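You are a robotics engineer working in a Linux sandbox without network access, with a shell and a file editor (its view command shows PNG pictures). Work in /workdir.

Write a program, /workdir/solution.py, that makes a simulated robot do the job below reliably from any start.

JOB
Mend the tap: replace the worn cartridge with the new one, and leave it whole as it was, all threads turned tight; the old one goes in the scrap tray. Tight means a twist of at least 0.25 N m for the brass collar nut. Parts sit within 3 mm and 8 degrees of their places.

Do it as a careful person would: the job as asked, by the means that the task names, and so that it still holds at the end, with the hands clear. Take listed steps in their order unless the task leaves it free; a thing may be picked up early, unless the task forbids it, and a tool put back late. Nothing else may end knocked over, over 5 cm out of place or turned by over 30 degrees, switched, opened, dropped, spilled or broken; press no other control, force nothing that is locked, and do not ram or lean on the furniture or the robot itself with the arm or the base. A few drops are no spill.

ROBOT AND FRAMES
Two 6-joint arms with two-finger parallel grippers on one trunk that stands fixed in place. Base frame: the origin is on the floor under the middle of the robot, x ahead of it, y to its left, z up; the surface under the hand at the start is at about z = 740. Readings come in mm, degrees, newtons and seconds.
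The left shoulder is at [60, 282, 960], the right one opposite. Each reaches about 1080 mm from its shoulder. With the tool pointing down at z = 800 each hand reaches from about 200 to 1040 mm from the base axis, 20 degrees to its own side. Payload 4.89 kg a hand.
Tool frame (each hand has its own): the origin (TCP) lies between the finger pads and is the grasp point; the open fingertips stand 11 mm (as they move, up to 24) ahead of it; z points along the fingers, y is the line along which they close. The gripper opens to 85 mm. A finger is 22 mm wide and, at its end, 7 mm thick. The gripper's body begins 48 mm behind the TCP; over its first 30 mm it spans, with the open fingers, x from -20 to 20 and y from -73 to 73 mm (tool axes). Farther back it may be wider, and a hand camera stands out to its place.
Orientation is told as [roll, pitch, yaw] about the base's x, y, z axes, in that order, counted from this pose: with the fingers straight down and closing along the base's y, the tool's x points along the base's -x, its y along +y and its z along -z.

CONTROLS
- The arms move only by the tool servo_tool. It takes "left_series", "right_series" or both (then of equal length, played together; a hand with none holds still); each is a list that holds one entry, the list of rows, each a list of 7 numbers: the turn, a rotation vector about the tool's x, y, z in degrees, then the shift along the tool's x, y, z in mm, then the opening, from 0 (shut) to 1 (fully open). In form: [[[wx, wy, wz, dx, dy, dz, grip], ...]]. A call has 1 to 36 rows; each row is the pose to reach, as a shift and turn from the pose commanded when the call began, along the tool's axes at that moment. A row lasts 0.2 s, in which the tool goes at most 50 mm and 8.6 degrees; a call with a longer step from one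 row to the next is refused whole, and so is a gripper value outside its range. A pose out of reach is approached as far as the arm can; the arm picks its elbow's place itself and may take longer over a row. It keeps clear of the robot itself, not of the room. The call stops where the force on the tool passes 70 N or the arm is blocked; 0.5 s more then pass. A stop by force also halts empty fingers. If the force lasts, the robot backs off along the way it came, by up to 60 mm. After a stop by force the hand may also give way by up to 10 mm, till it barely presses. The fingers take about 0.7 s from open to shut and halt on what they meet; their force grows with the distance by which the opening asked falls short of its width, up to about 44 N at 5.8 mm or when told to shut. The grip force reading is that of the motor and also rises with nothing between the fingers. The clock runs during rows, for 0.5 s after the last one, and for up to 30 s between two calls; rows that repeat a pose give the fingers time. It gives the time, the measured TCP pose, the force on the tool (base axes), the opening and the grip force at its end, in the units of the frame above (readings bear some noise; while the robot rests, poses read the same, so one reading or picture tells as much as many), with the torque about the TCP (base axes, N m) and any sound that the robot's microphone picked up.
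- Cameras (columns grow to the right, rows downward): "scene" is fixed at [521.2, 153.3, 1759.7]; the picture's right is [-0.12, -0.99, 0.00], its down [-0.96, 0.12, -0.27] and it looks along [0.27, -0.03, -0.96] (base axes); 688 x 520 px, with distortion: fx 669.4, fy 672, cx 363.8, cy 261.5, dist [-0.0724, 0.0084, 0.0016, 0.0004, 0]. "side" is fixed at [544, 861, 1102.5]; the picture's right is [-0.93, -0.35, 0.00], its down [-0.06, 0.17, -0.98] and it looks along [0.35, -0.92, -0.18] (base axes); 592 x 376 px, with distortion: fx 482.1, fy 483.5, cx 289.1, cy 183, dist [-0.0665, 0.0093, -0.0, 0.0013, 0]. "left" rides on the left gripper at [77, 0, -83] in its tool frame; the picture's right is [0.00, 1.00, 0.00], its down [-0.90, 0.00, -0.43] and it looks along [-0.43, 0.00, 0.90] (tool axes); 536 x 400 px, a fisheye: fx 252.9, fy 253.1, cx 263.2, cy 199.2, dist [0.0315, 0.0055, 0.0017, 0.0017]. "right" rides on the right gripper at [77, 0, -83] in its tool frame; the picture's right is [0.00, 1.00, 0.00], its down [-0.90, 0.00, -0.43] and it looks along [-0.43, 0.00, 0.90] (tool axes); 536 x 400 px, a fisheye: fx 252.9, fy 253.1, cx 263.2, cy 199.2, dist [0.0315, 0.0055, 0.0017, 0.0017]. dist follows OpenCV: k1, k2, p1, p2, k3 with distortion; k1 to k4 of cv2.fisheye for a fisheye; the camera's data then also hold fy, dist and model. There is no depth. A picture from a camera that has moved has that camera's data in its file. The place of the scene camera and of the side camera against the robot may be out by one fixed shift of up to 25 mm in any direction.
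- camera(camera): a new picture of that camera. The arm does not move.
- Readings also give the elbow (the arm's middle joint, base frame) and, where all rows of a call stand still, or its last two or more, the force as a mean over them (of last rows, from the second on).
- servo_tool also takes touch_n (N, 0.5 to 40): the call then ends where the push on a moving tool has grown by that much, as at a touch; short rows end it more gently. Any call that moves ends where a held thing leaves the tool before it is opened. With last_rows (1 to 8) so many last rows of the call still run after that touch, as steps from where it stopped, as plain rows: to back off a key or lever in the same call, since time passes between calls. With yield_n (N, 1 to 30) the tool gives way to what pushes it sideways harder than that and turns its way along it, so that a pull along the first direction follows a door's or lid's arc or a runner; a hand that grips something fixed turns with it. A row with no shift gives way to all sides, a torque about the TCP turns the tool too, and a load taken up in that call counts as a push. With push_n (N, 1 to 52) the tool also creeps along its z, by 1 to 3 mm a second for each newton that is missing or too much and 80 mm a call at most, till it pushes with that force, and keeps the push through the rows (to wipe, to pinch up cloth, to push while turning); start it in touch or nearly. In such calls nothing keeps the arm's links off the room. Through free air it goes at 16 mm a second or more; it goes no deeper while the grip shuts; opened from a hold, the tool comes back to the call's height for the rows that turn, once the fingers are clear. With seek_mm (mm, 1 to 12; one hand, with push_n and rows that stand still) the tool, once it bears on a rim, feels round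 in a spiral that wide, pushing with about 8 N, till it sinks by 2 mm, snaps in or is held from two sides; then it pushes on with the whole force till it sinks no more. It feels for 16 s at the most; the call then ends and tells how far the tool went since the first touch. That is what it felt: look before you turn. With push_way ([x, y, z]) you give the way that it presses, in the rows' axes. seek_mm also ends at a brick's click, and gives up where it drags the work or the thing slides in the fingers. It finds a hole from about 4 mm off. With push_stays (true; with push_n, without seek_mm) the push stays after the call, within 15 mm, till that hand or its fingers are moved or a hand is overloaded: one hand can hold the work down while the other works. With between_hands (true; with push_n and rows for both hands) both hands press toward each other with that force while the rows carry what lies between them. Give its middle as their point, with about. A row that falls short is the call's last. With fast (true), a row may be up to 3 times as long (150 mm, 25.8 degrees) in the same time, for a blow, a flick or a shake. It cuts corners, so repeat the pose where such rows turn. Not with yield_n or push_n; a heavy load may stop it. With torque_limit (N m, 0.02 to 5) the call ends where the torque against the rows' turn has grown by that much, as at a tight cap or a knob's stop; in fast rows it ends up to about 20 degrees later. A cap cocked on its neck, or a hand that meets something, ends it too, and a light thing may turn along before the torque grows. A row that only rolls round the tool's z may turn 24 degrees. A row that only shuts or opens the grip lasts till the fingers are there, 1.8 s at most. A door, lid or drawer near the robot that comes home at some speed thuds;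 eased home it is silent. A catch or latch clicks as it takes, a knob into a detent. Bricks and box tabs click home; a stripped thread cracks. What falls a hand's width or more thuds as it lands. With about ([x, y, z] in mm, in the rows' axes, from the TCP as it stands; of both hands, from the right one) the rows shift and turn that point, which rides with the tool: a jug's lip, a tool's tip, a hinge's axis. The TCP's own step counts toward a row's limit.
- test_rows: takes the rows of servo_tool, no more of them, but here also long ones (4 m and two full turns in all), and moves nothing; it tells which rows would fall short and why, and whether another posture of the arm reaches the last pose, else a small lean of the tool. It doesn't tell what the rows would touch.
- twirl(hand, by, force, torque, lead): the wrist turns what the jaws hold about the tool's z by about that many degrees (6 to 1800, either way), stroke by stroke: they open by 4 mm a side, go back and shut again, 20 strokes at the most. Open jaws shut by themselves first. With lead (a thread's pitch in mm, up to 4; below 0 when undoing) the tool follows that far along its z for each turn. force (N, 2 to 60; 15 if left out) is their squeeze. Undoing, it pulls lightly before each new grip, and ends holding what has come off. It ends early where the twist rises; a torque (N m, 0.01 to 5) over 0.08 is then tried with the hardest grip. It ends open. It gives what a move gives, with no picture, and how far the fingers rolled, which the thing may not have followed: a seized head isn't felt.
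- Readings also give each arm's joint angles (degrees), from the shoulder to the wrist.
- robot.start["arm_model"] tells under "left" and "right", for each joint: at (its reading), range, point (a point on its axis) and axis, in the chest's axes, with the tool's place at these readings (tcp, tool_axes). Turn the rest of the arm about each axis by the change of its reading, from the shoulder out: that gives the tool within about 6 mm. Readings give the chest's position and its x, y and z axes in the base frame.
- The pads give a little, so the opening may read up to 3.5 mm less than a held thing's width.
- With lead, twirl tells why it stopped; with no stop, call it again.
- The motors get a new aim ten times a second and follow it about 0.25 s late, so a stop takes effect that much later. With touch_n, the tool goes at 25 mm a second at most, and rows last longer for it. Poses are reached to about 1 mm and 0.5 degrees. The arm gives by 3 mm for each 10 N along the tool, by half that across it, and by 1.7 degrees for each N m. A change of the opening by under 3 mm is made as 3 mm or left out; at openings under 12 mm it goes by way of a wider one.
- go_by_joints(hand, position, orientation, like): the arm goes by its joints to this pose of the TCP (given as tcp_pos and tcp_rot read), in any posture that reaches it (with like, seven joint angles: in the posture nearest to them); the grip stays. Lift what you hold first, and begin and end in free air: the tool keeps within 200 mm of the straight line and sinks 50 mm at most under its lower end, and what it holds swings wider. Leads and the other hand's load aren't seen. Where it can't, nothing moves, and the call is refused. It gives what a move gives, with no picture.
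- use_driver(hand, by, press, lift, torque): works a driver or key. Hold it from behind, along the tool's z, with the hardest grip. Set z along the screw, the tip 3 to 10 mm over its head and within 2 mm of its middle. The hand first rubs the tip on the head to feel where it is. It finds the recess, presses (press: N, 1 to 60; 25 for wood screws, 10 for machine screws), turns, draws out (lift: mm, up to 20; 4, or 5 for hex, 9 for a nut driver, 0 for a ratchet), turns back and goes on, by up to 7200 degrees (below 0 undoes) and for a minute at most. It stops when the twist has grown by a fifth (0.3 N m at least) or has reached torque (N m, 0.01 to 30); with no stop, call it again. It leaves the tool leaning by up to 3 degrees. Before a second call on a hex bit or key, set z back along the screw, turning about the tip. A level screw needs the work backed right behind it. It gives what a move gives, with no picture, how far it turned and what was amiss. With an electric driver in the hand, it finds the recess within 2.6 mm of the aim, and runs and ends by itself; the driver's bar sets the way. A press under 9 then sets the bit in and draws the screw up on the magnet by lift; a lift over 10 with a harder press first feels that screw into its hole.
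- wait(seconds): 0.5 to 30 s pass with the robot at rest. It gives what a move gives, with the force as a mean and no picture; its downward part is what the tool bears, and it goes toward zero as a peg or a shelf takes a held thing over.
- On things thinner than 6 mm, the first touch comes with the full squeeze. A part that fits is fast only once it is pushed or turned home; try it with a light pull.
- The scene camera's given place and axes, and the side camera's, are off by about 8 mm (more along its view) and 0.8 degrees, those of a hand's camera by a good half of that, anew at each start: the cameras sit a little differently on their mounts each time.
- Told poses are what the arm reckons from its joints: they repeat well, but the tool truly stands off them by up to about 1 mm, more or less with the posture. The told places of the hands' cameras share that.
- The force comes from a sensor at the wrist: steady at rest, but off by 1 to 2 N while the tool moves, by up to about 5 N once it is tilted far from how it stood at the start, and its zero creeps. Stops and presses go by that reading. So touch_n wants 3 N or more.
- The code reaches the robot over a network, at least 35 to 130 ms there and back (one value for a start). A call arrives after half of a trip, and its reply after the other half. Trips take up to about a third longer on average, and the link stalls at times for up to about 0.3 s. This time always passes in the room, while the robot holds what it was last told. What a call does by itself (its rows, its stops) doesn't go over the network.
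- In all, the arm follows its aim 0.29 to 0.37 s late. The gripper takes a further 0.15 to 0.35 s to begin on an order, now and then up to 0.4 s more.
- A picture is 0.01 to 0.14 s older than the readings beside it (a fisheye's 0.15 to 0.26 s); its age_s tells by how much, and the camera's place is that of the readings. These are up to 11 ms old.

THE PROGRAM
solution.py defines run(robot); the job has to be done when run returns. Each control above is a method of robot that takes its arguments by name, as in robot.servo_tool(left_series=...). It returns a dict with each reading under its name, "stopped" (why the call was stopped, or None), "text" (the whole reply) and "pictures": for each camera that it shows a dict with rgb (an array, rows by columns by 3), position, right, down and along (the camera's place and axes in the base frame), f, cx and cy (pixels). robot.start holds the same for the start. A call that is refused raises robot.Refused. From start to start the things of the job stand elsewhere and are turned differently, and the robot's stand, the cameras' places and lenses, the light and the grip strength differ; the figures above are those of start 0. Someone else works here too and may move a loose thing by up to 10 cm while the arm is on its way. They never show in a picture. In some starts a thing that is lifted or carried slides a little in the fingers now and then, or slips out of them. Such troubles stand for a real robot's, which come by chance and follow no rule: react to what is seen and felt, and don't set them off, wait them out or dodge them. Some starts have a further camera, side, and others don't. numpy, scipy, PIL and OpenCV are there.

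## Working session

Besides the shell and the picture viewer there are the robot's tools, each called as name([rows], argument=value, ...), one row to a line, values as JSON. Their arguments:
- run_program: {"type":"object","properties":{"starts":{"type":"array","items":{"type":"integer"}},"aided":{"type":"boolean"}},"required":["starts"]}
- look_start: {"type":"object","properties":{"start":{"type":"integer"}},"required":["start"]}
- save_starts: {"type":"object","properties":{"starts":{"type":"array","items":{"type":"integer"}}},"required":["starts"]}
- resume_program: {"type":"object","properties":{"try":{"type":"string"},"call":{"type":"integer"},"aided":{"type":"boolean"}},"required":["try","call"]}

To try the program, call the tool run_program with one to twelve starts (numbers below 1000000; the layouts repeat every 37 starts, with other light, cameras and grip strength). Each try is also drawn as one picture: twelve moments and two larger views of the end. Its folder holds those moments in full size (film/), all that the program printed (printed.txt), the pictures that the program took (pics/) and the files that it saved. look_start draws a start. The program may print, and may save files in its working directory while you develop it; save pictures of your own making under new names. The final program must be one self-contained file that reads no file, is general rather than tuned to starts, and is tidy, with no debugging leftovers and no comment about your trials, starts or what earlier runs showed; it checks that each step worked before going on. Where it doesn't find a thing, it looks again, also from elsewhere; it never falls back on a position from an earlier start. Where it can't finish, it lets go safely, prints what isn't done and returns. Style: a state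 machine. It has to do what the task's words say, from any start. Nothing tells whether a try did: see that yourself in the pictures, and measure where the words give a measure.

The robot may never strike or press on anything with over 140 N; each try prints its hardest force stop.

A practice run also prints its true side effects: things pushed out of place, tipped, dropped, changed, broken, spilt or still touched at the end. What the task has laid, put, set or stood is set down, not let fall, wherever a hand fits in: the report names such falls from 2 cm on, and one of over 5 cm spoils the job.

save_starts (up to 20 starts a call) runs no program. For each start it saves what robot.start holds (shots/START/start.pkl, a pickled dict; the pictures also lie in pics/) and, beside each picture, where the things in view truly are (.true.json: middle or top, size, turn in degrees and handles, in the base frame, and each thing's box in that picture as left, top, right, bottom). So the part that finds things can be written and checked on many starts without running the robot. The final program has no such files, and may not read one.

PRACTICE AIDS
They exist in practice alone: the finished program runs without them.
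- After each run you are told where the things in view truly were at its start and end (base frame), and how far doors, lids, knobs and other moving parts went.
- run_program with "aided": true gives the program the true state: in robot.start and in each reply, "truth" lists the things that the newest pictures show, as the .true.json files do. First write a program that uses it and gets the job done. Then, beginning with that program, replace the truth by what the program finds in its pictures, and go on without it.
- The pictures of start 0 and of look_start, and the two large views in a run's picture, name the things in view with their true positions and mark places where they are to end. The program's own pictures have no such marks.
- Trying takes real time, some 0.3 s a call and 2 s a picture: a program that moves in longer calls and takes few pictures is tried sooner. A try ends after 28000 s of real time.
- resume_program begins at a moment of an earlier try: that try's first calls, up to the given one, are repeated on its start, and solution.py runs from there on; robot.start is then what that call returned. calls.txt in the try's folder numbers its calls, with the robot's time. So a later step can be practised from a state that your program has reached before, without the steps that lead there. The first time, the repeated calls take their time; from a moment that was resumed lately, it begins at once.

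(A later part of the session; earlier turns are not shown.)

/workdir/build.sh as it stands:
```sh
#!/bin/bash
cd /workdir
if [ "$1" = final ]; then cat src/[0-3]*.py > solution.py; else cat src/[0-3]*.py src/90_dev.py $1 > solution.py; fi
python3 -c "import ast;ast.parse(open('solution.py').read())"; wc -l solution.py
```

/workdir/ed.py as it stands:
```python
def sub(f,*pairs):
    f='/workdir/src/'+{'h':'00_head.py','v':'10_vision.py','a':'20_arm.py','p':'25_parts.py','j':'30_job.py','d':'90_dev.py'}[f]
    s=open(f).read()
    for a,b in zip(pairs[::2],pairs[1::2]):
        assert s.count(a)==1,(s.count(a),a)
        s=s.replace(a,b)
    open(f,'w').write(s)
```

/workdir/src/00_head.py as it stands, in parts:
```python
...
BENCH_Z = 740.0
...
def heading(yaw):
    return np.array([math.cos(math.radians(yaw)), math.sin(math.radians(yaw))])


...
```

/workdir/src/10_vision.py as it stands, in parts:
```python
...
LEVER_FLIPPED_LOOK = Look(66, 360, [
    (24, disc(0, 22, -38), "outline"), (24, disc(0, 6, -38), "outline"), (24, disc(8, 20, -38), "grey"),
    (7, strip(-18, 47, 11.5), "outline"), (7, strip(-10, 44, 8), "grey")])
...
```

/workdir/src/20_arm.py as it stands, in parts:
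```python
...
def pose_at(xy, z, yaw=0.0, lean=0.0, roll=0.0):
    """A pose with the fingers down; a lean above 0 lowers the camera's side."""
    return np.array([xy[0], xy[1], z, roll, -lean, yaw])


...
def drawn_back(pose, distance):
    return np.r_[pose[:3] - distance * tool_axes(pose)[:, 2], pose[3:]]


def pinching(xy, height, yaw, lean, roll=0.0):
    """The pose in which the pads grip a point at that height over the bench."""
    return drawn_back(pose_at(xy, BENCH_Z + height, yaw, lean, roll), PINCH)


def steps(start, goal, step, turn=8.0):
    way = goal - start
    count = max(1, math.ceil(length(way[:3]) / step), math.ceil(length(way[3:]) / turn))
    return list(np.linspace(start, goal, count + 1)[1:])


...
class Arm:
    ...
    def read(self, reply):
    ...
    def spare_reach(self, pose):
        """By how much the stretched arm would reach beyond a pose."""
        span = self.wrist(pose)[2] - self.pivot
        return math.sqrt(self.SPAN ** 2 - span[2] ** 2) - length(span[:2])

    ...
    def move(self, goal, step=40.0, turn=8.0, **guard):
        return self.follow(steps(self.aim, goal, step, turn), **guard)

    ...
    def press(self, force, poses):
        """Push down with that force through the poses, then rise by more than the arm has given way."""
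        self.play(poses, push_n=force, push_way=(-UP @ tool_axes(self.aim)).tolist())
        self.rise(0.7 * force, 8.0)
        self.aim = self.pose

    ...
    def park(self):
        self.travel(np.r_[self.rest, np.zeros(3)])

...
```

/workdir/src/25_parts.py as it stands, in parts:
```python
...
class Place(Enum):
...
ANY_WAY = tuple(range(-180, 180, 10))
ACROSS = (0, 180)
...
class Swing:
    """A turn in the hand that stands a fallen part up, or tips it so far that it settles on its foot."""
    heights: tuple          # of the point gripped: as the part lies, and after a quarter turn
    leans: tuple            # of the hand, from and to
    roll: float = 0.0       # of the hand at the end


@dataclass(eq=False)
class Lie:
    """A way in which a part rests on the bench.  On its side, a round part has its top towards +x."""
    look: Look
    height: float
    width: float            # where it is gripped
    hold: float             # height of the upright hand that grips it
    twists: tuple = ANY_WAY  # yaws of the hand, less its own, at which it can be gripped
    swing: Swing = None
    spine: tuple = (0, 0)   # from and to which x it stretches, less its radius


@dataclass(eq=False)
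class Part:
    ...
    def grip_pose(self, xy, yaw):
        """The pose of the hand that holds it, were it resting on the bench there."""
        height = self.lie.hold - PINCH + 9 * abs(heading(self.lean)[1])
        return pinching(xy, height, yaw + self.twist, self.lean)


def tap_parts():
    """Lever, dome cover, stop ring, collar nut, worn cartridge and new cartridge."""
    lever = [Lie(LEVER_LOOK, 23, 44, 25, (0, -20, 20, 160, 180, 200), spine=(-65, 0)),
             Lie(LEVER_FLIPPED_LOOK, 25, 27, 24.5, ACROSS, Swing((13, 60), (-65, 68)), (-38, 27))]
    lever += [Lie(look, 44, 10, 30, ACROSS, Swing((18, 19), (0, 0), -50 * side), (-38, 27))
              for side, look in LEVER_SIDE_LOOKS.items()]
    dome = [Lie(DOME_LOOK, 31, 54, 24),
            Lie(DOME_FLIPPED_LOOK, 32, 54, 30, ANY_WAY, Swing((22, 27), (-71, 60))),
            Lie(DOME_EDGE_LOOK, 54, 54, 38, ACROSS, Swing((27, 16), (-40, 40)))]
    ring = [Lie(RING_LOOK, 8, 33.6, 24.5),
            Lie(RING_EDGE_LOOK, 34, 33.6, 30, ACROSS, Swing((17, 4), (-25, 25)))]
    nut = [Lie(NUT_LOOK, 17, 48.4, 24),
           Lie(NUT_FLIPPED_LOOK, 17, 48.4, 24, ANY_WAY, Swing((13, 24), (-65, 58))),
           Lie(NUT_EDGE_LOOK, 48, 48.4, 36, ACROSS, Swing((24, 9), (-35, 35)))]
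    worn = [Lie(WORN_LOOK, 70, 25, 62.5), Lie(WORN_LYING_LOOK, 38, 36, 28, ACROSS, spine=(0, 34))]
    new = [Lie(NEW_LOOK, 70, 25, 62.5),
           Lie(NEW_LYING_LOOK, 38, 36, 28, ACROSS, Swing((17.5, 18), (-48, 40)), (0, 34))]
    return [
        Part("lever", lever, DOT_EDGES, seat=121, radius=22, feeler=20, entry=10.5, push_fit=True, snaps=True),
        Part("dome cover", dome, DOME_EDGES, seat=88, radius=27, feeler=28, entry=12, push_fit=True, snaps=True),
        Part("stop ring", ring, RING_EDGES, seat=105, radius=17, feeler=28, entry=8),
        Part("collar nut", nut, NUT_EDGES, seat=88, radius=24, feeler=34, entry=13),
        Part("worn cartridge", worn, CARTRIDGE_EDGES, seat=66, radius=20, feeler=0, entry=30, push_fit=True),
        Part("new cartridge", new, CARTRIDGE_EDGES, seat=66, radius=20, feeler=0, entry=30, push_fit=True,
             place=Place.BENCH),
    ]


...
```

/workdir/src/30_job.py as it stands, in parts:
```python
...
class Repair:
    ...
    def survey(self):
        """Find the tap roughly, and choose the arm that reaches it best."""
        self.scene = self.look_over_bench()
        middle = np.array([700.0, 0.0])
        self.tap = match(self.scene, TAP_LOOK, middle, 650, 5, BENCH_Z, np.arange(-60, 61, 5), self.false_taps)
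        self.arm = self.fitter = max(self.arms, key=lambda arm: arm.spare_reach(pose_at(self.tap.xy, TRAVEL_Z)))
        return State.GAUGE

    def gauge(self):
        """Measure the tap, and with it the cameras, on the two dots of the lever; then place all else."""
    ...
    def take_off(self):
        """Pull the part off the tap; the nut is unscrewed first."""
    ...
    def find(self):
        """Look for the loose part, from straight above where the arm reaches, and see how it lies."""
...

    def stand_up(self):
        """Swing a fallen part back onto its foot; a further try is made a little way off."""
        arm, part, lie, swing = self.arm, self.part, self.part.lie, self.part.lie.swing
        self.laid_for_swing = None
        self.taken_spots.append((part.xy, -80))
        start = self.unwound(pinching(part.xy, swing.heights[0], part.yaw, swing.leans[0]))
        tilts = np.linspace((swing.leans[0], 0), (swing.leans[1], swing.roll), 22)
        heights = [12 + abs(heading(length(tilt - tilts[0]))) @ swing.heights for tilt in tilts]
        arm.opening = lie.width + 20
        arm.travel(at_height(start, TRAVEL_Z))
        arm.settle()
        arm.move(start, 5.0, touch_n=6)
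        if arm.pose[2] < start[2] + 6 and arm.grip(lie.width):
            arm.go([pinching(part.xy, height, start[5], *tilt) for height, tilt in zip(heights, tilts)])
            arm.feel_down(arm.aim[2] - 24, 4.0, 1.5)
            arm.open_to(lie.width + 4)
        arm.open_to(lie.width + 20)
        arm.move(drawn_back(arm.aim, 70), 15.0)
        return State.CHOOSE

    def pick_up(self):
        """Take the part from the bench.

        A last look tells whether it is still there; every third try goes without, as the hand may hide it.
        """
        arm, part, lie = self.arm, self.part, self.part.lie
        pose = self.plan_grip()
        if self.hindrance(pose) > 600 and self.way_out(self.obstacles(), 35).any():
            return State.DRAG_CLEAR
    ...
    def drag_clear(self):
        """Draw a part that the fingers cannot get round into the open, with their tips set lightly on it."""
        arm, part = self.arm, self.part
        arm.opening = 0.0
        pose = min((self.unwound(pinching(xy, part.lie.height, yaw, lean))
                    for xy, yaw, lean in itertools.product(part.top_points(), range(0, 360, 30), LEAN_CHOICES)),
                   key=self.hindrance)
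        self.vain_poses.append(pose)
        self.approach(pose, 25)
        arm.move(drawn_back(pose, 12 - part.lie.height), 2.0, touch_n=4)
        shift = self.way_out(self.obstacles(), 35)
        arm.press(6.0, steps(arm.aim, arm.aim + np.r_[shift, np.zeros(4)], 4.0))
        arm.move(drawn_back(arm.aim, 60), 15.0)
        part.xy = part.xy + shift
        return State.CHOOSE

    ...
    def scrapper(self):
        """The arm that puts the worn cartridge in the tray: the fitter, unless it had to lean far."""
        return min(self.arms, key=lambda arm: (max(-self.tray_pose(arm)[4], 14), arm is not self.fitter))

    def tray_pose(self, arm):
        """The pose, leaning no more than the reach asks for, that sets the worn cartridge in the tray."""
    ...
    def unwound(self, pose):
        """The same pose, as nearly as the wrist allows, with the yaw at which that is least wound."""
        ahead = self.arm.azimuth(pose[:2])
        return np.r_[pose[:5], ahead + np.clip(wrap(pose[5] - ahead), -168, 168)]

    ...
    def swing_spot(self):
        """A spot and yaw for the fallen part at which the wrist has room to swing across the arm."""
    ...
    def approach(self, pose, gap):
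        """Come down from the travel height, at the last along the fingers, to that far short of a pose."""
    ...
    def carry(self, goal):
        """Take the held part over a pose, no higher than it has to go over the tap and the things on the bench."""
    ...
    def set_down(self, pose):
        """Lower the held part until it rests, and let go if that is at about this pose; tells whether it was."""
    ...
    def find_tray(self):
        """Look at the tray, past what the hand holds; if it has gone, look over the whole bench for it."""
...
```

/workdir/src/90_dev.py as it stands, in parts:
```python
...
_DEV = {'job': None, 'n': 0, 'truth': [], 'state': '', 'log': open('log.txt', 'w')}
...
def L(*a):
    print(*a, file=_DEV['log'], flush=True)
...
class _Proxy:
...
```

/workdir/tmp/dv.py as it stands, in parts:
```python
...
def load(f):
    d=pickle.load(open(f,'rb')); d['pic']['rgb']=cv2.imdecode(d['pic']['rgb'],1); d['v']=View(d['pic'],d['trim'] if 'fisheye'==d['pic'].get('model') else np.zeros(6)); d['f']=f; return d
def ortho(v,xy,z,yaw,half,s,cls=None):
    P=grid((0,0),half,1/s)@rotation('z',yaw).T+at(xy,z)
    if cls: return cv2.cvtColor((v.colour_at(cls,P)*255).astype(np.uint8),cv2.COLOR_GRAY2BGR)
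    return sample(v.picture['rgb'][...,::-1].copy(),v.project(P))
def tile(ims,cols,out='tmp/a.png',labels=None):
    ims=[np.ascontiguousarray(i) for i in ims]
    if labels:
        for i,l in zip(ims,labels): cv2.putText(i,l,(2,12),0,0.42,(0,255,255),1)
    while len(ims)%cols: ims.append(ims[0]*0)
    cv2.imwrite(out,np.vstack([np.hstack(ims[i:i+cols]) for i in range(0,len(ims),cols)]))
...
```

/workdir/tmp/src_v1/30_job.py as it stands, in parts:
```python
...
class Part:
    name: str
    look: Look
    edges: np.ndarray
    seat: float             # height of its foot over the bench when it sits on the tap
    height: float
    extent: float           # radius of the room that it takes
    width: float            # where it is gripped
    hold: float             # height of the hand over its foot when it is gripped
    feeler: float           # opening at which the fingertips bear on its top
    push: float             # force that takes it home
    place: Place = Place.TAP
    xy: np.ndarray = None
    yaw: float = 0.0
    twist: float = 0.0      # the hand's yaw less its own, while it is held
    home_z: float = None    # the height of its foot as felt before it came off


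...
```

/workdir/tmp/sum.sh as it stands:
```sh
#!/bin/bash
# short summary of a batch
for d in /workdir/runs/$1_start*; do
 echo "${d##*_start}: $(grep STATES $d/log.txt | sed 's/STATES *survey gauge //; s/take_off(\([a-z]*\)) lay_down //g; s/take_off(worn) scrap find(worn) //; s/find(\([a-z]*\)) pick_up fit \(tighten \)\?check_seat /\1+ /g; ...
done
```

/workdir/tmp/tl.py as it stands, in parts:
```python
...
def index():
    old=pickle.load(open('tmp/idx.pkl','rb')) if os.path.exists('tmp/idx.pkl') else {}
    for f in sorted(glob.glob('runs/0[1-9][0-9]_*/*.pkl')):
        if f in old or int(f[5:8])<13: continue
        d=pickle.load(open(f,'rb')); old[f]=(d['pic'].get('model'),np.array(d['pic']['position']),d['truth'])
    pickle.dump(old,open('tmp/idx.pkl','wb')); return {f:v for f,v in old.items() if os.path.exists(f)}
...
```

View /workdir/tmp/a.png

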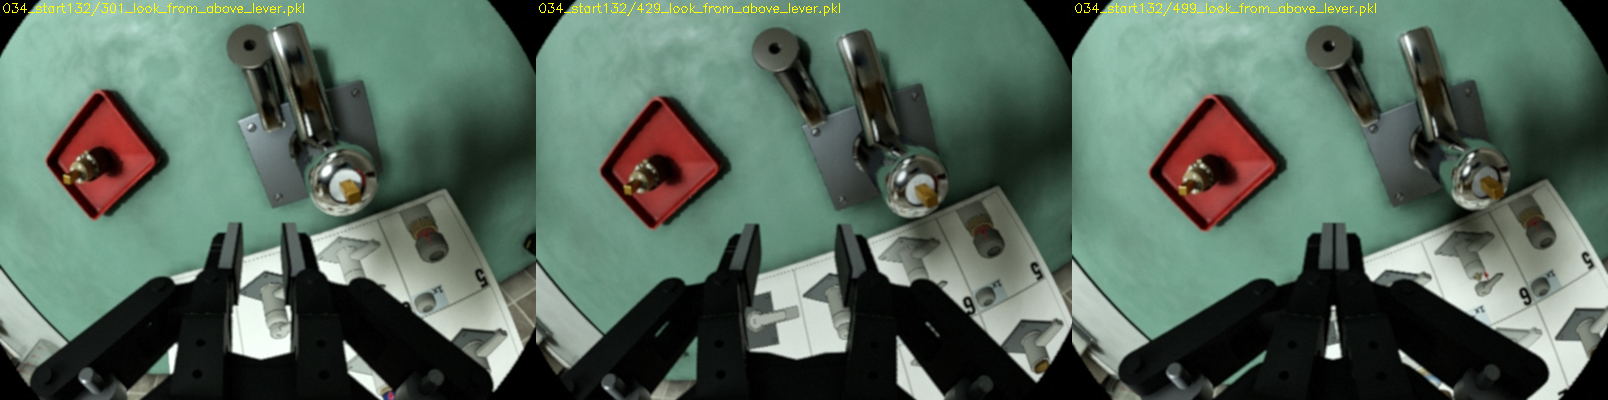

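```bash
cd /workdir && python3 - <<'E'
from ed import sub
sub('j','''        if goal is Place.TRAY and self.arm is self.scrapper() and not part.lean:''','''        if goal is Place.TRAY and self.arm is self.scrapper and not part.lean:''',
'''        self.find_tray()
        if self.arm is not self.scrapper():
''','''        self.find_tray()
        over = pose_at(self.tray.xy, BENCH_Z + 100)
        self.scrapper = max(self.arms, key=lambda arm: min(arm.spare_reach(over), -55) + 30 * (arm is self.arm))
        if self.arm is not self.scrapper:
''','''"""Set the worn cartridge in the tray, with a last look that the tray is still there."""''',
'''"""Set the worn cartridge in the tray, unless that has gone or the other arm reaches it much better."""''',
'''        return self.scrapper() if''','''        return self.scrapper if''',
'''    def scrapper(self):
        """The arm that puts the worn cartridge in the tray: the fitter, unless it had to lean far."""
        return min(self.arms, key=lambda arm: (max(-self.tray_pose(arm)[4], 14), arm is not self.fitter))

''','',
'''        self.arm = self.fitter = self.arms[0]
''','''        self.arm = self.fitter = self.scrapper = self.arms[0]   # the arm at work, for the tap, for the tray
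''','''        self.tap = tap
        self.tray =''','''        self.tap, self.scrapper = tap, arm
        self.tray =''')
E
cat > exp18.py <<'E'
def run(robot):
    job=_DEV['job']=Repair(_Proxy(robot)); job.survey(); job.gauge(); arm=job.arm
    part=job.part=job.lever; job.goal=Place.TAP; job.choices=1; job.take_off()
    part.lie=part.lies[1]; xy,yaw=job.swing_spot(); part.lie=up=part.upright; yaw+=180
    pose=job.unwound(part.grip_pose(xy,yaw)); job.carry(pose); job.set_down(pose); part.xy,part.yaw=xy,yaw
    def hub():
        t=[t for t in _DEV['truth'] if 'lever' in t['name']]
        return np.array(t[0]['centre'][:2]) if t else np.full(2,np.nan)
    def drags(tag):
        sg=1
        for lean,roll in ((0,0),(-30,0)):
          for force in (3,6,15,35):
            job.find(); a=hub(); arm.opening=0.0
            p=part.xy if part.lie is up else part.xy-38*heading(part.yaw)
            pose=job.unwound(pinching(p,part.lie.height,part.yaw+90,lean,roll)); job.approach(pose,25)
            arm.move(drawn_back(pose,12-part.lie.height),2.0,touch_n=4); sg=-sg
            arm.press(force,steps(arm.aim,arm.aim+np.r_[sg*30*heading(part.yaw),np.zeros(4)],4.0)); arm.move(drawn_back(arm.aim,60),15.0)
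            L('EXP',tag,lean,force,sg,(hub()-a)@heading(part.yaw)*sg)
    drags('up'); job.find()
    part.xy=part.xy-38*heading(part.yaw); part.yaw+=180
    part.lie=Lie(up.look,up.height,27,up.hold,swing=Swing((19,60),(-68,68))); job.stand_up(); part.lie=part.lies[1]
    drags('flip'); arm.park()
E
./build.sh exp18.py; cat tmp/dv.py | head -8 | cut -c1-200
```

```text
1449 solution.py
import glob,pickle,re,sys,time
exec(''.join(open(f).read() for f in sorted(glob.glob('src/[0-3]*.py'))))
np.set_printoptions(suppress=True,precision=2,linewidth=200)
def load(f):
    d=pickle.load(open(f,'rb')); d['pic']['rgb']=cv2.imdecode(d['pic']['rgb'],1); d['v']=View(d['pic'],d['trim'] if 'fisheye'==d['pic'].get('model') else np.zeros(6)); d['f']=f; return d
def ortho(v,xy,z,yaw,half,s,cls=None):
    P=grid((0,0),half,1/s)@rotation('z',yaw).T+at(xy,z)
    if cls: return cv2.cvtColor((v.colour_at(cls,P)*255).astype(np.uint8),cv2.COLOR_GRAY2BGR)
```

run_program(starts=[2,132], aided=true)

```text
start 2: the program ran to its end; ended at 728 s after 290 calls; force stops 0; side effects: none; picture: runs/035_start2/film.png
truly, at the start (base frame, mm): new cartridge middle [588.0, -63.0, 775.0], turned 8.0 degrees; chrome dome cover middle [756.0, 66.0, 844.0], turned -101.0 degrees; chrome tap lever middle [725.0, 72.0, 875.0], turned -101.0 degrees; scrap tray inside top [718.0, -126.0, 744.0], turned 17.0 degrees; scrap tray middle [718.0, -126.0, 751.0], turned 17.0 degrees
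truly, at the end (base frame, mm): new cartridge middle [588.0, -63.0, 775.0], turned 8.0 degrees; red stop ring middle [756.0, 66.0, 849.0], turned -101.0 degrees; chrome dome cover middle [756.0, 66.0, 844.0], turned -101.0 degrees; chrome tap lever middle [505.0, 72.0, 751.0], turned -14.0 degrees; worn cartridge middle [754.0, 67.0, 841.0], turned -101.0 degrees; scrap tray inside top [718.0, -126.0, 744.0], turned 17.0 degrees

start 132: the program ran to its end; ended at 721 s after 289 calls; force stops 0; side effects: none; picture: runs/035_start132/film.png
truly, at the start (base frame, mm): new cartridge middle [816.0, -50.0, 775.0], turned -12.0 degrees; chrome dome cover middle [820.0, 68.0, 844.0], turned -98.0 degrees; chrome tap lever middle [788.0, 72.0, 875.0], turned -98.0 degrees; scrap tray inside top [700.0, -164.0, 744.0], turned 96.0 degrees; scrap tray middle [700.0, -164.0, 751.0], turned 96.0 degrees
truly, at the end (base frame, mm): new cartridge middle [816.0, -50.0, 775.0], turned -12.0 degrees; red stop ring middle [820.0, 68.0, 849.0], turned -98.0 degrees; chrome dome cover middle [820.0, 68.0, 844.0], turned -98.0 degrees; chrome tap lever middle [542.0, 142.0, 751.0], turned -12.0 degrees; worn cartridge middle [818.0, 68.0, 841.0], turned -98.0 degrees; scrap tray inside top [700.0, -164.0, 744.0], turned 96.0 degrees
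```

```bash
cd /workdir && for s in 2 132; do grep EXP runs/035_start$s/log.txt | cut -c5-24 | tr '\n' ';'; echo; done
```

```text
up 0 3 -1 27.6567677;up 0 6 1 27.65621010;up 0 15 -1 29.412520;up 0 35 1 28.8610288;up -30 3 -1 28.86051;up -30 6 1 29.094989;up -30 15 -1 30.3781;up -30 35 1 28.86110;flip 0 3 -1 9.989387;flip 0 6 1 29.613750;flip 0 15 -1 29.4058;flip 0 35 1 29.82166;flip -30 3 -1 28.219;flip -30 6 1 29.0514;flip -30 15 -1 29.40;flip -30 35 1 30.029;
up 0 3 -1 23.0099774;up 0 6 1 29.06765797;up 0 15 -1 28.012965;up 0 35 1 30.0603433;up -30 3 -1 30.06583;up -30 6 1 30.066505;up -30 15 -1 30.0127;up -30 35 1 28.12644;flip 0 3 -1 18.24529;flip 0 6 1 28.437445;flip 0 15 -1 28.1245;flip 0 35 1 28.62455;flip -30 3 -1 27.293;flip -30 6 1 28.6245;flip -30 15 -1 29.24;flip -30 35 1 29.972;
```

```bash
cd /workdir && python3 - <<'E'
from ed import sub
sub('p','''    roll: float = 0.0       # of the hand at the end
''','''    roll: float = 0.0       # of the hand at the end
    width: float = None     # at the point gripped, unless the part is also carried by that
''','''    spine: tuple = (0, 0)   # from and to which x it stretches, less its radius
''','''    spine: tuple = (0, 0)   # from and to which x it stretches, less its radius
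    grip_x: float = 0.0     # where it is gripped to be carried
''','''    width: float            # where it is gripped
''','''    width: float            # between the fingers that carry it
''','''        return pinching(xy, height, yaw + self.twist, self.lean)''','''        return pinching(xy + self.lie.grip_x * heading(yaw), height, yaw + self.twist, self.lean)''',
'''Lie(LEVER_FLIPPED_LOOK, 25, 27, 24.5, ACROSS, Swing((13, 60), (-65, 68)), (-38, 27))]''','''Lie(LEVER_FLIPPED_LOOK, 25, 44, 34, ANY_WAY, Swing((13, 60), (-65, 68), width=27), (-38, 27), -38)]''')
s=open('src/30_job.py').read()
a=s.index('    def stand_up'); b=s.index('    def pick_up')
t=s[a:b].replace('arm, part, lie, swing = self.arm, self.part, self.part.lie, self.part.lie.swing\n','arm, part, swing = self.arm, self.part, self.part.lie.swing\n        WIDTH\n').replace('lie.width','width').replace('WIDTH','width = swing.width or part.lie.width')
open('src/30_job.py','w').write(s[:a]+t+s[b:])
sub('j','''        arm.press(6.0, steps(arm.aim, arm.aim + np.r_[shift, np.zeros(4)], 4.0))''','''        force = min(10.0 * len(self.vain_poses), 30.0)
        arm.press(force, steps(arm.aim, arm.aim + np.r_[shift, np.zeros(4)], 4.0))''','''with their tips set lightly on it."""''','''with their tips set on it."""''')
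E
./build.sh exp14.py; cat exp14.py | cut -c1-220
```

```text
1458 solution.py
# injected drops during carry: start number's last digits choose part/moment via tap-independent hash of light
_DROP = {}
_carry = Repair.carry
def _dropping_carry(s, goal):
    key = (s.part.name.split()[0], s.goal.name)
    if key in _DROP and s.part.lie is s.part.upright:
        share = _DROP.pop(key); arm = s.arm; go = arm.go
        def cut(poses, **g):
            arm.go = go; n = max(1, int(len(poses) * share)); go(poses[:n])
            L('EXP DROP', key, 'from tap', int(length(arm.pose[:2] - s.tap.xy)), 'z', arm.pose[2])
            w = arm.held_width; arm.open_to(w + 6); arm.opening = 0; arm.held_width = w; go(poses[n:n + 1] or [arm.aim])
        arm.go = cut
    return _carry(s, goal)
Repair.carry = _dropping_carry
_find = Repair.find
def _telling(s):
    try: return _find(s)
    finally:
        tr = _true(s.part); L('EXP found', s.part.name.split()[0], tr and ('tilt', tr[3], 'foot', tr[1], 'off', int(length(tr[0] - s.part.xy))), 'lie', s.part.lies.index(s.part.lie), _DEV['n'])
Repair.find = _telling
_run = run
def run(robot):
    global DEV_MAX; DEV_MAX = 800
    rng = np.random.default_rng(int(robot.start['pictures']['scene']['rgb'].sum()))
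    keys = [(p, g) for p in ('lever', 'dome', 'stop', 'collar') for g in ('BENCH', 'TAP')] + [('worn', 'TRAY'), ('new', 'TAP')]
    for k in rng.permutation(10)[:2]: _DROP[keys[k]] = rng.uniform(0.1, 0.9)
    L('EXP', _DROP); _run(robot)
```

run_program(starts=[1,2,3,6,129,26,14,34,12,132,25,19], aided=true)

```text
start 1: the program ran to its end; ended at 869 s after 379 calls; force stops 0; side effects: none; picture: runs/036_start1/film.png
truly, at the start (base frame, mm): new cartridge middle [736.0, -120.0, 775.0], turned -109.0 degrees; chrome dome cover middle [777.0, 50.0, 844.0], turned -98.0 degrees; chrome tap lever middle [746.0, 55.0, 875.0], turned -98.0 degrees; scrap tray inside top [606.0, -44.0, 744.0], turned -55.0 degrees; scrap tray middle [606.0, -44.0, 751.0], turned -55.0 degrees
truly, at the end (base frame, mm): new cartridge middle [776.0, 50.0, 841.0], turned -99.0 degrees; chrome dome cover middle [777.0, 50.0, 844.0], turned -45.0 degrees; chrome tap lever middle [746.0, 55.0, 875.0], turned -98.0 degrees; worn cartridge middle [608.0, -42.0, 779.0], turned -130.0 degrees; scrap tray inside top [606.0, -44.0, 744.0], turned -55.0 degrees
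The dome cover slipped out of the fingers.
The dome cover slipped out of the fingers.
The tap is mended.
real 689

start 2: the program crashed; ended at 1661 s after 800 calls; force stops 1, the hardest at 70 N; side effects: mixer dome on the floor; picture: runs/036_start2/film.png
truly, at the start (base frame, mm): new cartridge middle [588.0, -63.0, 775.0], turned 8.0 degrees; chrome dome cover middle [756.0, 66.0, 844.0], turned -101.0 degrees; chrome tap lever middle [725.0, 72.0, 875.0], turned -101.0 degrees; scrap tray inside top [718.0, -126.0, 744.0], turned 17.0 degrees; scrap tray middle [718.0, -126.0, 751.0], turned 17.0 degrees
truly, at the end (base frame, mm): new cartridge middle [755.0, 66.0, 841.0], turned -100.0 degrees; red stop ring middle [756.0, 67.0, 849.0], turned -102.0 degrees; brass collar nut middle [756.0, 66.0, 837.0], turned 7.0 degrees; chrome dome cover middle [154.0, 287.0, 27.0], turned 147.0 degrees; chrome tap lever middle [540.0, 72.0, 754.0], turned -101.0 degrees; worn cartridge middle [719.0, -122.0, 779.0], turned -129.0 degrees; scrap tray inside top [718.0, -126.0, 744.0], turned 17.0 degrees; tap leaflet middle [990.0, 46.0, 873.0], turned -103.0 degrees; scrap tray middle [718.0, -126.0, 751.0], turned 17.0 degrees; tape measure middle [1148.0, 419.0, 773.0], turned -116.0 degrees
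The dome cover slipped out of the fingers.
The collar nut slipped out of the fingers.
real 1338
Traceback (most recent call last):
  File "solution.py", line 1458, in run
    L('EXP', _DROP); _run(robot)
                     ~~~~^^^^^^^
  File "solution.py", line 1430, in run
    try: job.run()
         ~~~~~~~^^
  File "solution.py", line 760, in run
    state = handlers[state]()
  File "solution.py", line 1448, in _telling
    try: return _find(s)
                ~~~~~^^^
  File "solution.py", line 1416, in wrapped
    r = f(s, *a, **k)
  File "solution.py", line 886, in find
    best = max(filter(None, [best, self.look_for_part(xy)]), key=lambda found: found[0].score)
                                   ~~~~~~~~~~~~~~~~~~^^^^
  File "solution.py", line 1323, in look_for_part
    view = self.look_from_above(xy)
  File "solution.py", line 1314, in look_from_above
    arm.travel(max(poses, key=lambda pose: 10 * min(self.room(arm.nearest(pose)), 20)
    ~~~~~~~~~~^^^^^^^^^^^^^^^^^^^^^^^^^^^^^^^^^^^^^^^^^^^^^^^^^^^^^^^^^^^^^^^^^^^^^^^
  File "solution.py", line 530, in travel
    self.go([self.nearest(pose) for pose in steps(self.aim, self.nearest(goal), 40.0)])
    ~~~~~~~^^^^^^^^^^^^^^^^^^^^^^^^^^^^^^^^^^^^^^^^^^^^^^^^^^^^^^^^^^^^^^^^^^^^^^^^^^^^
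  File "solution.py", line 506, in go
    if not self.follow(poses, **guard):
           ~~~~~~~~~~~^^^^^^^^^^^^^^^^
  File "solution.py", line 499, in follow
    self.play(poses[:count], **guard)
    ~~~~~~~~~^^^^^^^^^^^^^^^^^^^^^^^^
  File "solution.py", line 478, in play
    self.read(self.robot.servo_tool(**{f"{self.side}_series": [rows]}, **guard))
              ~~~~~~~~~~~~~~~~~~~~~^^^^^^^^^^^^^^^^^^^^^^^^^^^^^^^^^^^^^^^^^^^^
  File "solution.py", line 1379, in call
    if _DEV['n'] > DEV_MAX: raise SystemError('too many calls')
                            ^^^^^^^^^^^^^^^^^^^^^^^^^^^^^^^^^^^
SystemError: too many calls

start 3: the program ran to its end; ended at 862 s after 404 calls; force stops 0; side effects: none; picture: runs/036_start3/film.png
truly, at the start (base frame, mm): new cartridge middle [531.0, 27.0, 775.0], turned -154.0 degrees; chrome dome cover middle [731.0, 117.0, 844.0], turned -91.0 degrees; chrome tap lever middle [699.0, 117.0, 875.0], turned -91.0 degrees; scrap tray inside top [755.0, -215.0, 744.0], turned -98.0 degrees; scrap tray middle [755.0, -215.0, 751.0], turned -98.0 degrees
truly, at the end (base frame, mm): new cartridge middle [730.0, 116.0, 841.0], turned -93.0 degrees; chrome dome cover middle [731.0, 117.0, 844.0], turned -91.0 degrees; chrome tap lever middle [699.0, 119.0, 875.0], turned -94.0 degrees; worn cartridge middle [741.0, -202.0, 779.0], turned -132.0 degrees; scrap tray inside top [755.0, -215.0, 744.0], turned -98.0 degrees
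The collar nut slipped out of the fingers.
The new cartridge slipped out of the fingers.
The tap is mended.
real 674

start 6: the program ran to its end; ended at 768 s after 354 calls; force stops 0; side effects: none; picture: runs/036_start6/film.png
truly, at the start (base frame, mm): new cartridge middle [615.0, 88.0, 775.0], turned 50.0 degrees; chrome dome cover middle [745.0, 48.0, 844.0], turned -94.0 degrees; chrome tap lever middle [713.0, 50.0, 875.0], turned -94.0 degrees; scrap tray inside top [786.0, -129.0, 744.0], turned -89.0 degrees; scrap tray middle [786.0, -129.0, 751.0], turned -89.0 degrees
truly, at the end (base frame, mm): new cartridge middle [744.0, 48.0, 841.0], turned -95.0 degrees; chrome dome cover middle [745.0, 48.0, 844.0], turned -104.0 degrees; chrome tap lever middle [713.0, 51.0, 875.0], turned -96.0 degrees; worn cartridge middle [785.0, -125.0, 779.0], turned -127.0 degrees; scrap tray inside top [786.0, -129.0, 744.0], turned -89.0 degrees
The dome cover slipped out of the fingers.
The collar nut slipped out of the fingers.
The dome cover slipped out of the fingers.
The tap is mended.
real 597

start 129: the program ran to its end; ended at 927 s after 434 calls; force stops 0; side effects: none; picture: runs/036_start129/film.png
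truly, at the start (base frame, mm): new cartridge middle [801.0, 133.0, 775.0], turned -148.0 degrees; chrome dome cover middle [862.0, 276.0, 844.0], turned -84.0 degrees; chrome tap lever middle [831.0, 273.0, 875.0], turned -84.0 degrees; scrap tray inside top [958.0, -52.0, 744.0], turned -63.0 degrees
truly, at the end (base frame, mm): new cartridge middle [861.0, 276.0, 841.0], turned -85.0 degrees; chrome dome cover middle [862.0, 276.0, 844.0], turned -79.0 degrees; chrome tap lever middle [831.0, 272.0, 876.0], turned -82.0 degrees; worn cartridge middle [938.0, -56.0, 779.0], turned -35.0 degrees; scrap tray inside top [958.0, -52.0, 744.0], turned -63.0 degrees
The lever slipped out of the fingers.
The dome cover slipped out of the fingers.
The stop ring slipped out of the fingers.
The stop ring slipped out of the fingers.
The stop ring slipped out of the fingers.
The tap is mended.
real 713

start 26: the program ran to its end; ended at 802 s after 374 calls; force stops 0; side effects: none; picture: runs/036_start26/film.png
truly, at the start (base frame, mm): new cartridge middle [822.0, -119.0, 775.0], turned 12.0 degrees; chrome dome cover middle [756.0, 10.0, 844.0], turned -94.0 degrees; chrome tap lever middle [725.0, 12.0, 875.0], turned -94.0 degrees; scrap tray inside top [525.0, -42.0, 744.0], turned -132.0 degrees; scrap tray middle [525.0, -42.0, 751.0], turned -132.0 degrees
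truly, at the end (base frame, mm): new cartridge middle [755.0, 9.0, 841.0], turned -94.0 degrees; chrome dome cover middle [756.0, 10.0, 844.0], turned -94.0 degrees; chrome tap lever middle [725.0, 13.0, 875.0], turned -95.0 degrees; worn cartridge middle [529.0, -41.0, 779.0], turned 158.0 degrees; scrap tray inside top [524.0, -43.0, 744.0], turned -133.0 degrees
The worn cartridge slipped out of the fingers.
The stop ring slipped out of the fingers.
The tap is mended.
real 644

start 14: the program ran to its end; ended at 909 s after 412 calls; force stops 0; side effects: none; picture: runs/036_start14/film.png
truly, at the start (base frame, mm): new cartridge middle [889.0, -335.0, 775.0], turned -114.0 degrees; chrome dome cover middle [877.0, -142.0, 844.0], turned -104.0 degrees; chrome tap lever middle [847.0, -134.0, 875.0], turned -104.0 degrees; scrap tray inside top [705.0, -223.0, 744.0], turned 110.0 degrees
truly, at the end (base frame, mm): new cartridge middle [876.0, -141.0, 841.0], turned -104.0 degrees; chrome dome cover middle [877.0, -142.0, 844.0], turned -104.0 degrees; chrome tap lever middle [846.0, -135.0, 875.0], turned -103.0 degrees; worn cartridge middle [705.0, -222.0, 779.0], turned -73.0 degrees; scrap tray inside top [705.0, -223.0, 744.0], turned 110.0 degrees
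The collar nut slipped out of the fingers.
The dome cover slipped out of the fingers.
The tap is mended.
real 711

start 34: the program ran to its end; ended at 768 s after 343 calls; force stops 0; side effects: none; picture: runs/036_start34/film.png
truly, at the start (base frame, mm): new cartridge middle [766.0, -232.0, 775.0], turned 123.0 degrees; chrome dome cover middle [748.0, -73.0, 844.0], turned -102.0 degrees; chrome tap lever middle [717.0, -67.0, 875.0], turned -102.0 degrees; scrap tray inside top [642.0, -359.0, 744.0], turned -73.0 degrees; scrap tray middle [642.0, -359.0, 751.0], turned -73.0 degrees
truly, at the end (base frame, mm): new cartridge middle [747.0, -73.0, 841.0], turned -103.0 degrees; chrome dome cover middle [748.0, -73.0, 844.0], turned -102.0 degrees; chrome tap lever middle [717.0, -66.0, 875.0], turned -104.0 degrees; worn cartridge middle [641.0, -356.0, 779.0], turned -83.0 degrees; scrap tray inside top [642.0, -359.0, 744.0], turned -73.0 degrees; scrap tray middle [642.0, -359.0, 751.0], turned -73.0 degrees
The stop ring slipped out of the fingers.
The new cartridge slipped out of the fingers.
The tap is mended.
real 598

start 12: the program ran to its end; ended at 792 s after 360 calls; force stops 0; side effects: none; picture: runs/036_start12/film.png
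truly, at the start (base frame, mm): new cartridge middle [714.0, 40.0, 775.0], turned 1.0 degrees; chrome dome cover middle [886.0, 82.0, 844.0], turned -92.0 degrees; chrome tap lever middle [855.0, 83.0, 875.0], turned -92.0 degrees; scrap tray inside top [794.0, -200.0, 744.0], turned 178.0 degrees; scrap tray middle [794.0, -200.0, 751.0], turned 178.0 degrees
truly, at the end (base frame, mm): new cartridge middle [885.0, 82.0, 841.0], turned -92.0 degrees; chrome dome cover middle [886.0, 82.0, 844.0], turned -92.0 degrees; chrome tap lever middle [855.0, 83.0, 875.0], turned -91.0 degrees; worn cartridge middle [799.0, -193.0, 763.0], turned -130.0 degrees; scrap tray inside top [794.0, -199.0, 744.0], turned 178.0 degrees
The collar nut slipped out of the fingers.
The worn cartridge slipped out of the fingers.
The tap is mended.
real 616

start 132: the program ran to its end; ended at 728 s after 340 calls; force stops 0; side effects: none; picture: runs/036_start132/film.png
truly, at the start (base frame, mm): new cartridge middle [816.0, -50.0, 775.0], turned -12.0 degrees; chrome dome cover middle [820.0, 68.0, 844.0], turned -98.0 degrees; chrome tap lever middle [788.0, 72.0, 875.0], turned -98.0 degrees; scrap tray inside top [700.0, -164.0, 744.0], turned 96.0 degrees; scrap tray middle [700.0, -164.0, 751.0], turned 96.0 degrees
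truly, at the end (base frame, mm): new cartridge middle [819.0, 68.0, 841.0], turned -99.0 degrees; chrome dome cover middle [820.0, 68.0, 844.0], turned -99.0 degrees; chrome tap lever middle [788.0, 72.0, 875.0], turned -99.0 degrees; worn cartridge middle [702.0, -160.0, 779.0], turned -132.0 degrees; scrap tray inside top [700.0, -164.0, 744.0], turned 96.0 degrees
The stop ring slipped out of the fingers.
The dome cover slipped out of the fingers.
The tap is mended.
real 580

start 25: the program ran to its end; ended at 990 s after 494 calls; force stops 0; side effects: none; picture: runs/036_start25/film.png
truly, at the start (base frame, mm): new cartridge middle [881.0, 63.0, 775.0], turned 34.0 degrees; chrome dome cover middle [899.0, 217.0, 844.0], turned -86.0 degrees; chrome tap lever middle [868.0, 214.0, 875.0], turned -86.0 degrees; scrap tray inside top [701.0, 81.0, 744.0], turned 108.0 degrees; scrap tray middle [701.0, 81.0, 751.0], turned 108.0 degrees
truly, at the end (base frame, mm): new cartridge middle [898.0, 216.0, 841.0], turned -86.0 degrees; chrome dome cover middle [899.0, 217.0, 844.0], turned -88.0 degrees; chrome tap lever middle [868.0, 214.0, 875.0], turned -85.0 degrees; worn cartridge middle [700.0, 85.0, 779.0], turned -117.0 degrees; scrap tray inside top [701.0, 81.0, 744.0], turned 108.0 degrees
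The dome cover slipped out of the fingers.
The stop ring slipped out of the fingers.
The tap is mended.
real 811

start 19: the program ran to its end; ended at 810 s after 368 calls; force stops 0; side effects: none; picture: runs/036_start19/film.png
truly, at the start (base frame, mm): new cartridge middle [644.0, 240.0, 775.0], turned 48.0 degrees; chrome dome cover middle [827.0, 455.0, 844.0], turned -76.0 degrees; chrome tap lever middle [797.0, 447.0, 875.0], turned -76.0 degrees; scrap tray inside top [879.0, 326.0, 744.0], turned 15.0 degrees
truly, at the end (base frame, mm): new cartridge middle [826.0, 454.0, 841.0], turned -74.0 degrees; chrome dome cover middle [827.0, 455.0, 844.0], turned -76.0 degrees; chrome tap lever middle [797.0, 448.0, 875.0], turned -77.0 degrees; worn cartridge middle [880.0, 329.0, 779.0], turned -97.0 degrees; scrap tray inside top [879.0, 326.0, 744.0], turned 15.0 degrees
The collar nut slipped out of the fingers.
The stop ring slipped out of the fingers.
The tap is mended.
real 638
```

```bash
cd /workdir && tmp/sum.sh 036 | sed 's/| Tq Tz [-0-9.]*//; s/find(\([a-z]*\))/F\1/g; s/pick_up/P/g; s/lay_down/L/g'
```

```text
1: recover new+ collar+ stop+ Fdome P fit recover Fdome P L Fdome stand_up dome+ lever+    0
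12: recover Fcollar take_off(worn) scrap recover Fworn Fworn P L Fworn P scrap Fworn new+ collar+ stop+ dome+ lever+    0
129: recover Flever P drag_clear Flever recover Fdome recover Fstop take_off(worn) scrap L Fworn Fworn P Fworn P scrap Fworn new+ collar+ Fstop P fit recover Fstop P recover stop+ dome+ lever+    0
132: recover Fstop new+ collar+ stop+ Fdome P Fdome P fit recover dome+ lever+    0
14: recover Fcollar P Fcollar P L Fcollar stand_up Fcollar Fnew P L new+ collar+ stop+ Fdome P fit recover dome+ lever+    0
19: new+ Fcollar P fit recover collar+ Fstop P fit recover Fstop P stop+ dome+ lever+    0
2: recover Fdome P Fdome P Fdome P drag_clear Fdome P drag_clear Fdome P drag_clear Fdome P drag_clear Fdome new+ Fcollar P fit recover Fcollar P collar+ stop+ Fdome P Fdome P Fdome P drag_clear Fdome   0
25: recover recover Fstop P L new+ collar+ Fstop P fit L Fstop P fit L Fstop P fit L Fstop P fit L stop+ dome+ lever+    0
26: take_off(worn) scrap recover Fworn P scrap Fworn Fnew Fnew P L new+ collar+ Fstop P fit recover Fstop P stop+ dome+ lever+    0
3: recover Fcollar Fnew P fit recover Fnew P drag_clear Fnew P drag_clear Fnew P Fnew P L Fnew stand_up new+ collar+ stop+ dome+ lever+    0
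34: recover Fstop Fnew P fit recover Fnew P L Fnew stand_up new+ collar+ stop+ dome+ lever+    0
6: recover Fdome new+ Fcollar P recover collar+ stop+ Fdome P fit recover dome+ lever+    0
```

```bash
cd /workdir && f=runs/036_start2/log.txt; grep -A3 "EXP DROP" $f | head -4 | cut -c1-190; grep "plan_grip\|EXP found" $f | head -14 | cut -c1-70 | tr '\n' ';'; echo; grep "spot \['DOME" $f | sed 's/np.float64//g; s/Sighting(xy=array//; s/\(\.[0-9][0-9]\)[0-9]*/\1/g' | awk -F'score=' '{print $2, $1}' | sort -r | head -5 | cut -c1-80; f=runs/036_start25/log.txt; a=$(grep -n "== FIT stop" $f | head -1 | cut -d: -f1); sed -n "$a,+330p" $f | grep "feel_down<fit\|FIT" | sed 's/stopped in row.*//; s/Tz [-0-9.]* //; s/ t[0-9]* l feel_down<fit//; s/{[^}]*}//; s/ F \[[^]]*\]//' | awk '/FIT/{n=0} n++<2' | cut -c1-125 | head -12
```

```text
EXP DROP ('dome', 'BENCH') from tap 101 z 907.2
 52 t92 l open_to<cut  [722.6 162.  907.2] [  0.1  -0.1 -11. ] F [0 0 0] Tz 0.02 w 59.8 | part x-246.4 y-234.3 h165.2 yaw-33 tilt79 foot742  {'heard': 'thud'}
 53 t94 l cut<carry  [717.1 177.1 890.4] [  0.   0. -11.] F [0 0 0] Tz 0.0 w 0.0 | part x-465.9 y279.1 h897.4 yaw-141 tilt99 foot-7  {'heard': 'thud, thud'}
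== RECOVER dome cover
EXP found dome ('tilt', 105, 'foot', -13.0, 'off', 675) lie 0 117;      plan_grip [787.62  38.89 766.14   0.   -20.   130.  ];EXP found dome ('tilt', 105, 'foot', -13.0, 'off', 683) lie 0 166;      plan_grip [792.93  31.5  766.14   0.   -20.   120.  ];EXP found dome ('tilt', 105, 'foot', -13.0, 'off', 675) lie 0 210;      plan_grip [787.03  38.86 766.14   0.   -20.   130.  ];EXP found dome ('tilt', 105, 'foot', -13.0, 'off', 675) lie 0 273;      plan_grip [787.35  39.98 766.14   0.   -20.   130.  ];EXP found dome ('tilt', 105, 'foot', -13.0, 'off', 675) lie 0 344;      plan_grip [787.66  38.71 766.14   0.   -20.   130.  ];EXP found dome ('tilt', 105, 'foot', -13.0, 'off', 675) lie 0 415;      plan_grip [787.43  39.73 766.14   0.   -20.   130.  ];EXP found dome ('tilt', 105, 'foot', -13.0, 'off', 676) lie 0 472;EXP found worn ('tilt', 0, 'foot', 744.0, 'off', 0) lie 0 556;
0.79)       spot ['DOME_LOOK'] ([783.78,  41.85]), yaw=(0.0), 
0.71)       spot ['DOME_LOOK'] ([779.81,  86.29]), yaw=(0.0), 
0.71)       spot ['DOME_LOOK'] ([726.78, 104.85]), yaw=(0.0), 
0.67)       spot ['DOME_LOOK'] ([791.44,  87.13]), yaw=(0.0), 
0.67)       spot ['DOME_LOOK'] ([783.79,  80.79]), yaw=(0.0), 
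== FIT stop ring
270  [899.  216.6 880.3] [ 0.  -0.1  3.6] w 34.4 | part x0.0 y0.4 h24.3 yaw-174 tilt180 foot856 
== FIT stop ring
311  [899.1 216.8 880.4] [ 0.  -0.1  3.9] w 34.4 | part x-0.1 y0.2 h25.4 yaw-175 tilt179 foot855 
== FIT stop ring
352  [899.1 216.9 880.2] [0.  0.  3.9] w 34.4 | part x-0.1 y0.1 h24.2 yaw-176 tilt180 foot856 
== FIT stop ring
393  [898.7 216.2 880.2] [-0.1 -0.2  3.6] w 34.0 | part x0.3 y-0.2 h24.2 yaw-177 tilt180 foot856 
== FIT stop ring
434  [899.3 216.4 869.7] [-0.1  0.   3.6] w 34.0 | part x-0.3 y-0.4 h24.7 yaw-178 tilt180 foot845 
== FIT dome cover
458  [899.  216.5 853.7] [ 0.  -0.2  3.8] w 54.0 | part x0.0 y0.5 h24.7 yaw-2 tilt0 foot829 
```

```bash
cd /workdir && cat > tmp/rg.py <<'E'
exec(open('tmp/dv.py').read())
sel={}
for f in sorted(glob.glob('runs/0[23]*/*_stop.pkl')):
    d=pickle.load(open(f,'rb'))
    if d['tr'] is None or d['tr'][1]>741: continue
    t=d['tr'][3]; k='close' if 'pick_up' in f else 'far' if 'above' in f else None
    if k and (t<3 or t>177): sel.setdefault((k,t>90),{})[f.split('/')[1]]=f
print({k:len(v) for k,v in sel.items()})
ims=[];lab=[]
for k in ('close','far'):
  for fl in (True,False):
    fs=list(sel[(k,fl)].values())[-5:]
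    for f in fs+[fs[-1]]*(5-len(fs)):
        d=load(f); ims.append(ortho(d['v'],d['tr'][0],748,d['pose'][5],24,5)); lab.append(f[5:17]+(' FLIP' if fl else ' up'))
tile(ims,5,labels=lab)
E
python3 tmp/rg.py
```

```text
{('close', False): 64, ('far', False): 54, ('far', True): 3, ('close', True): 3}
```

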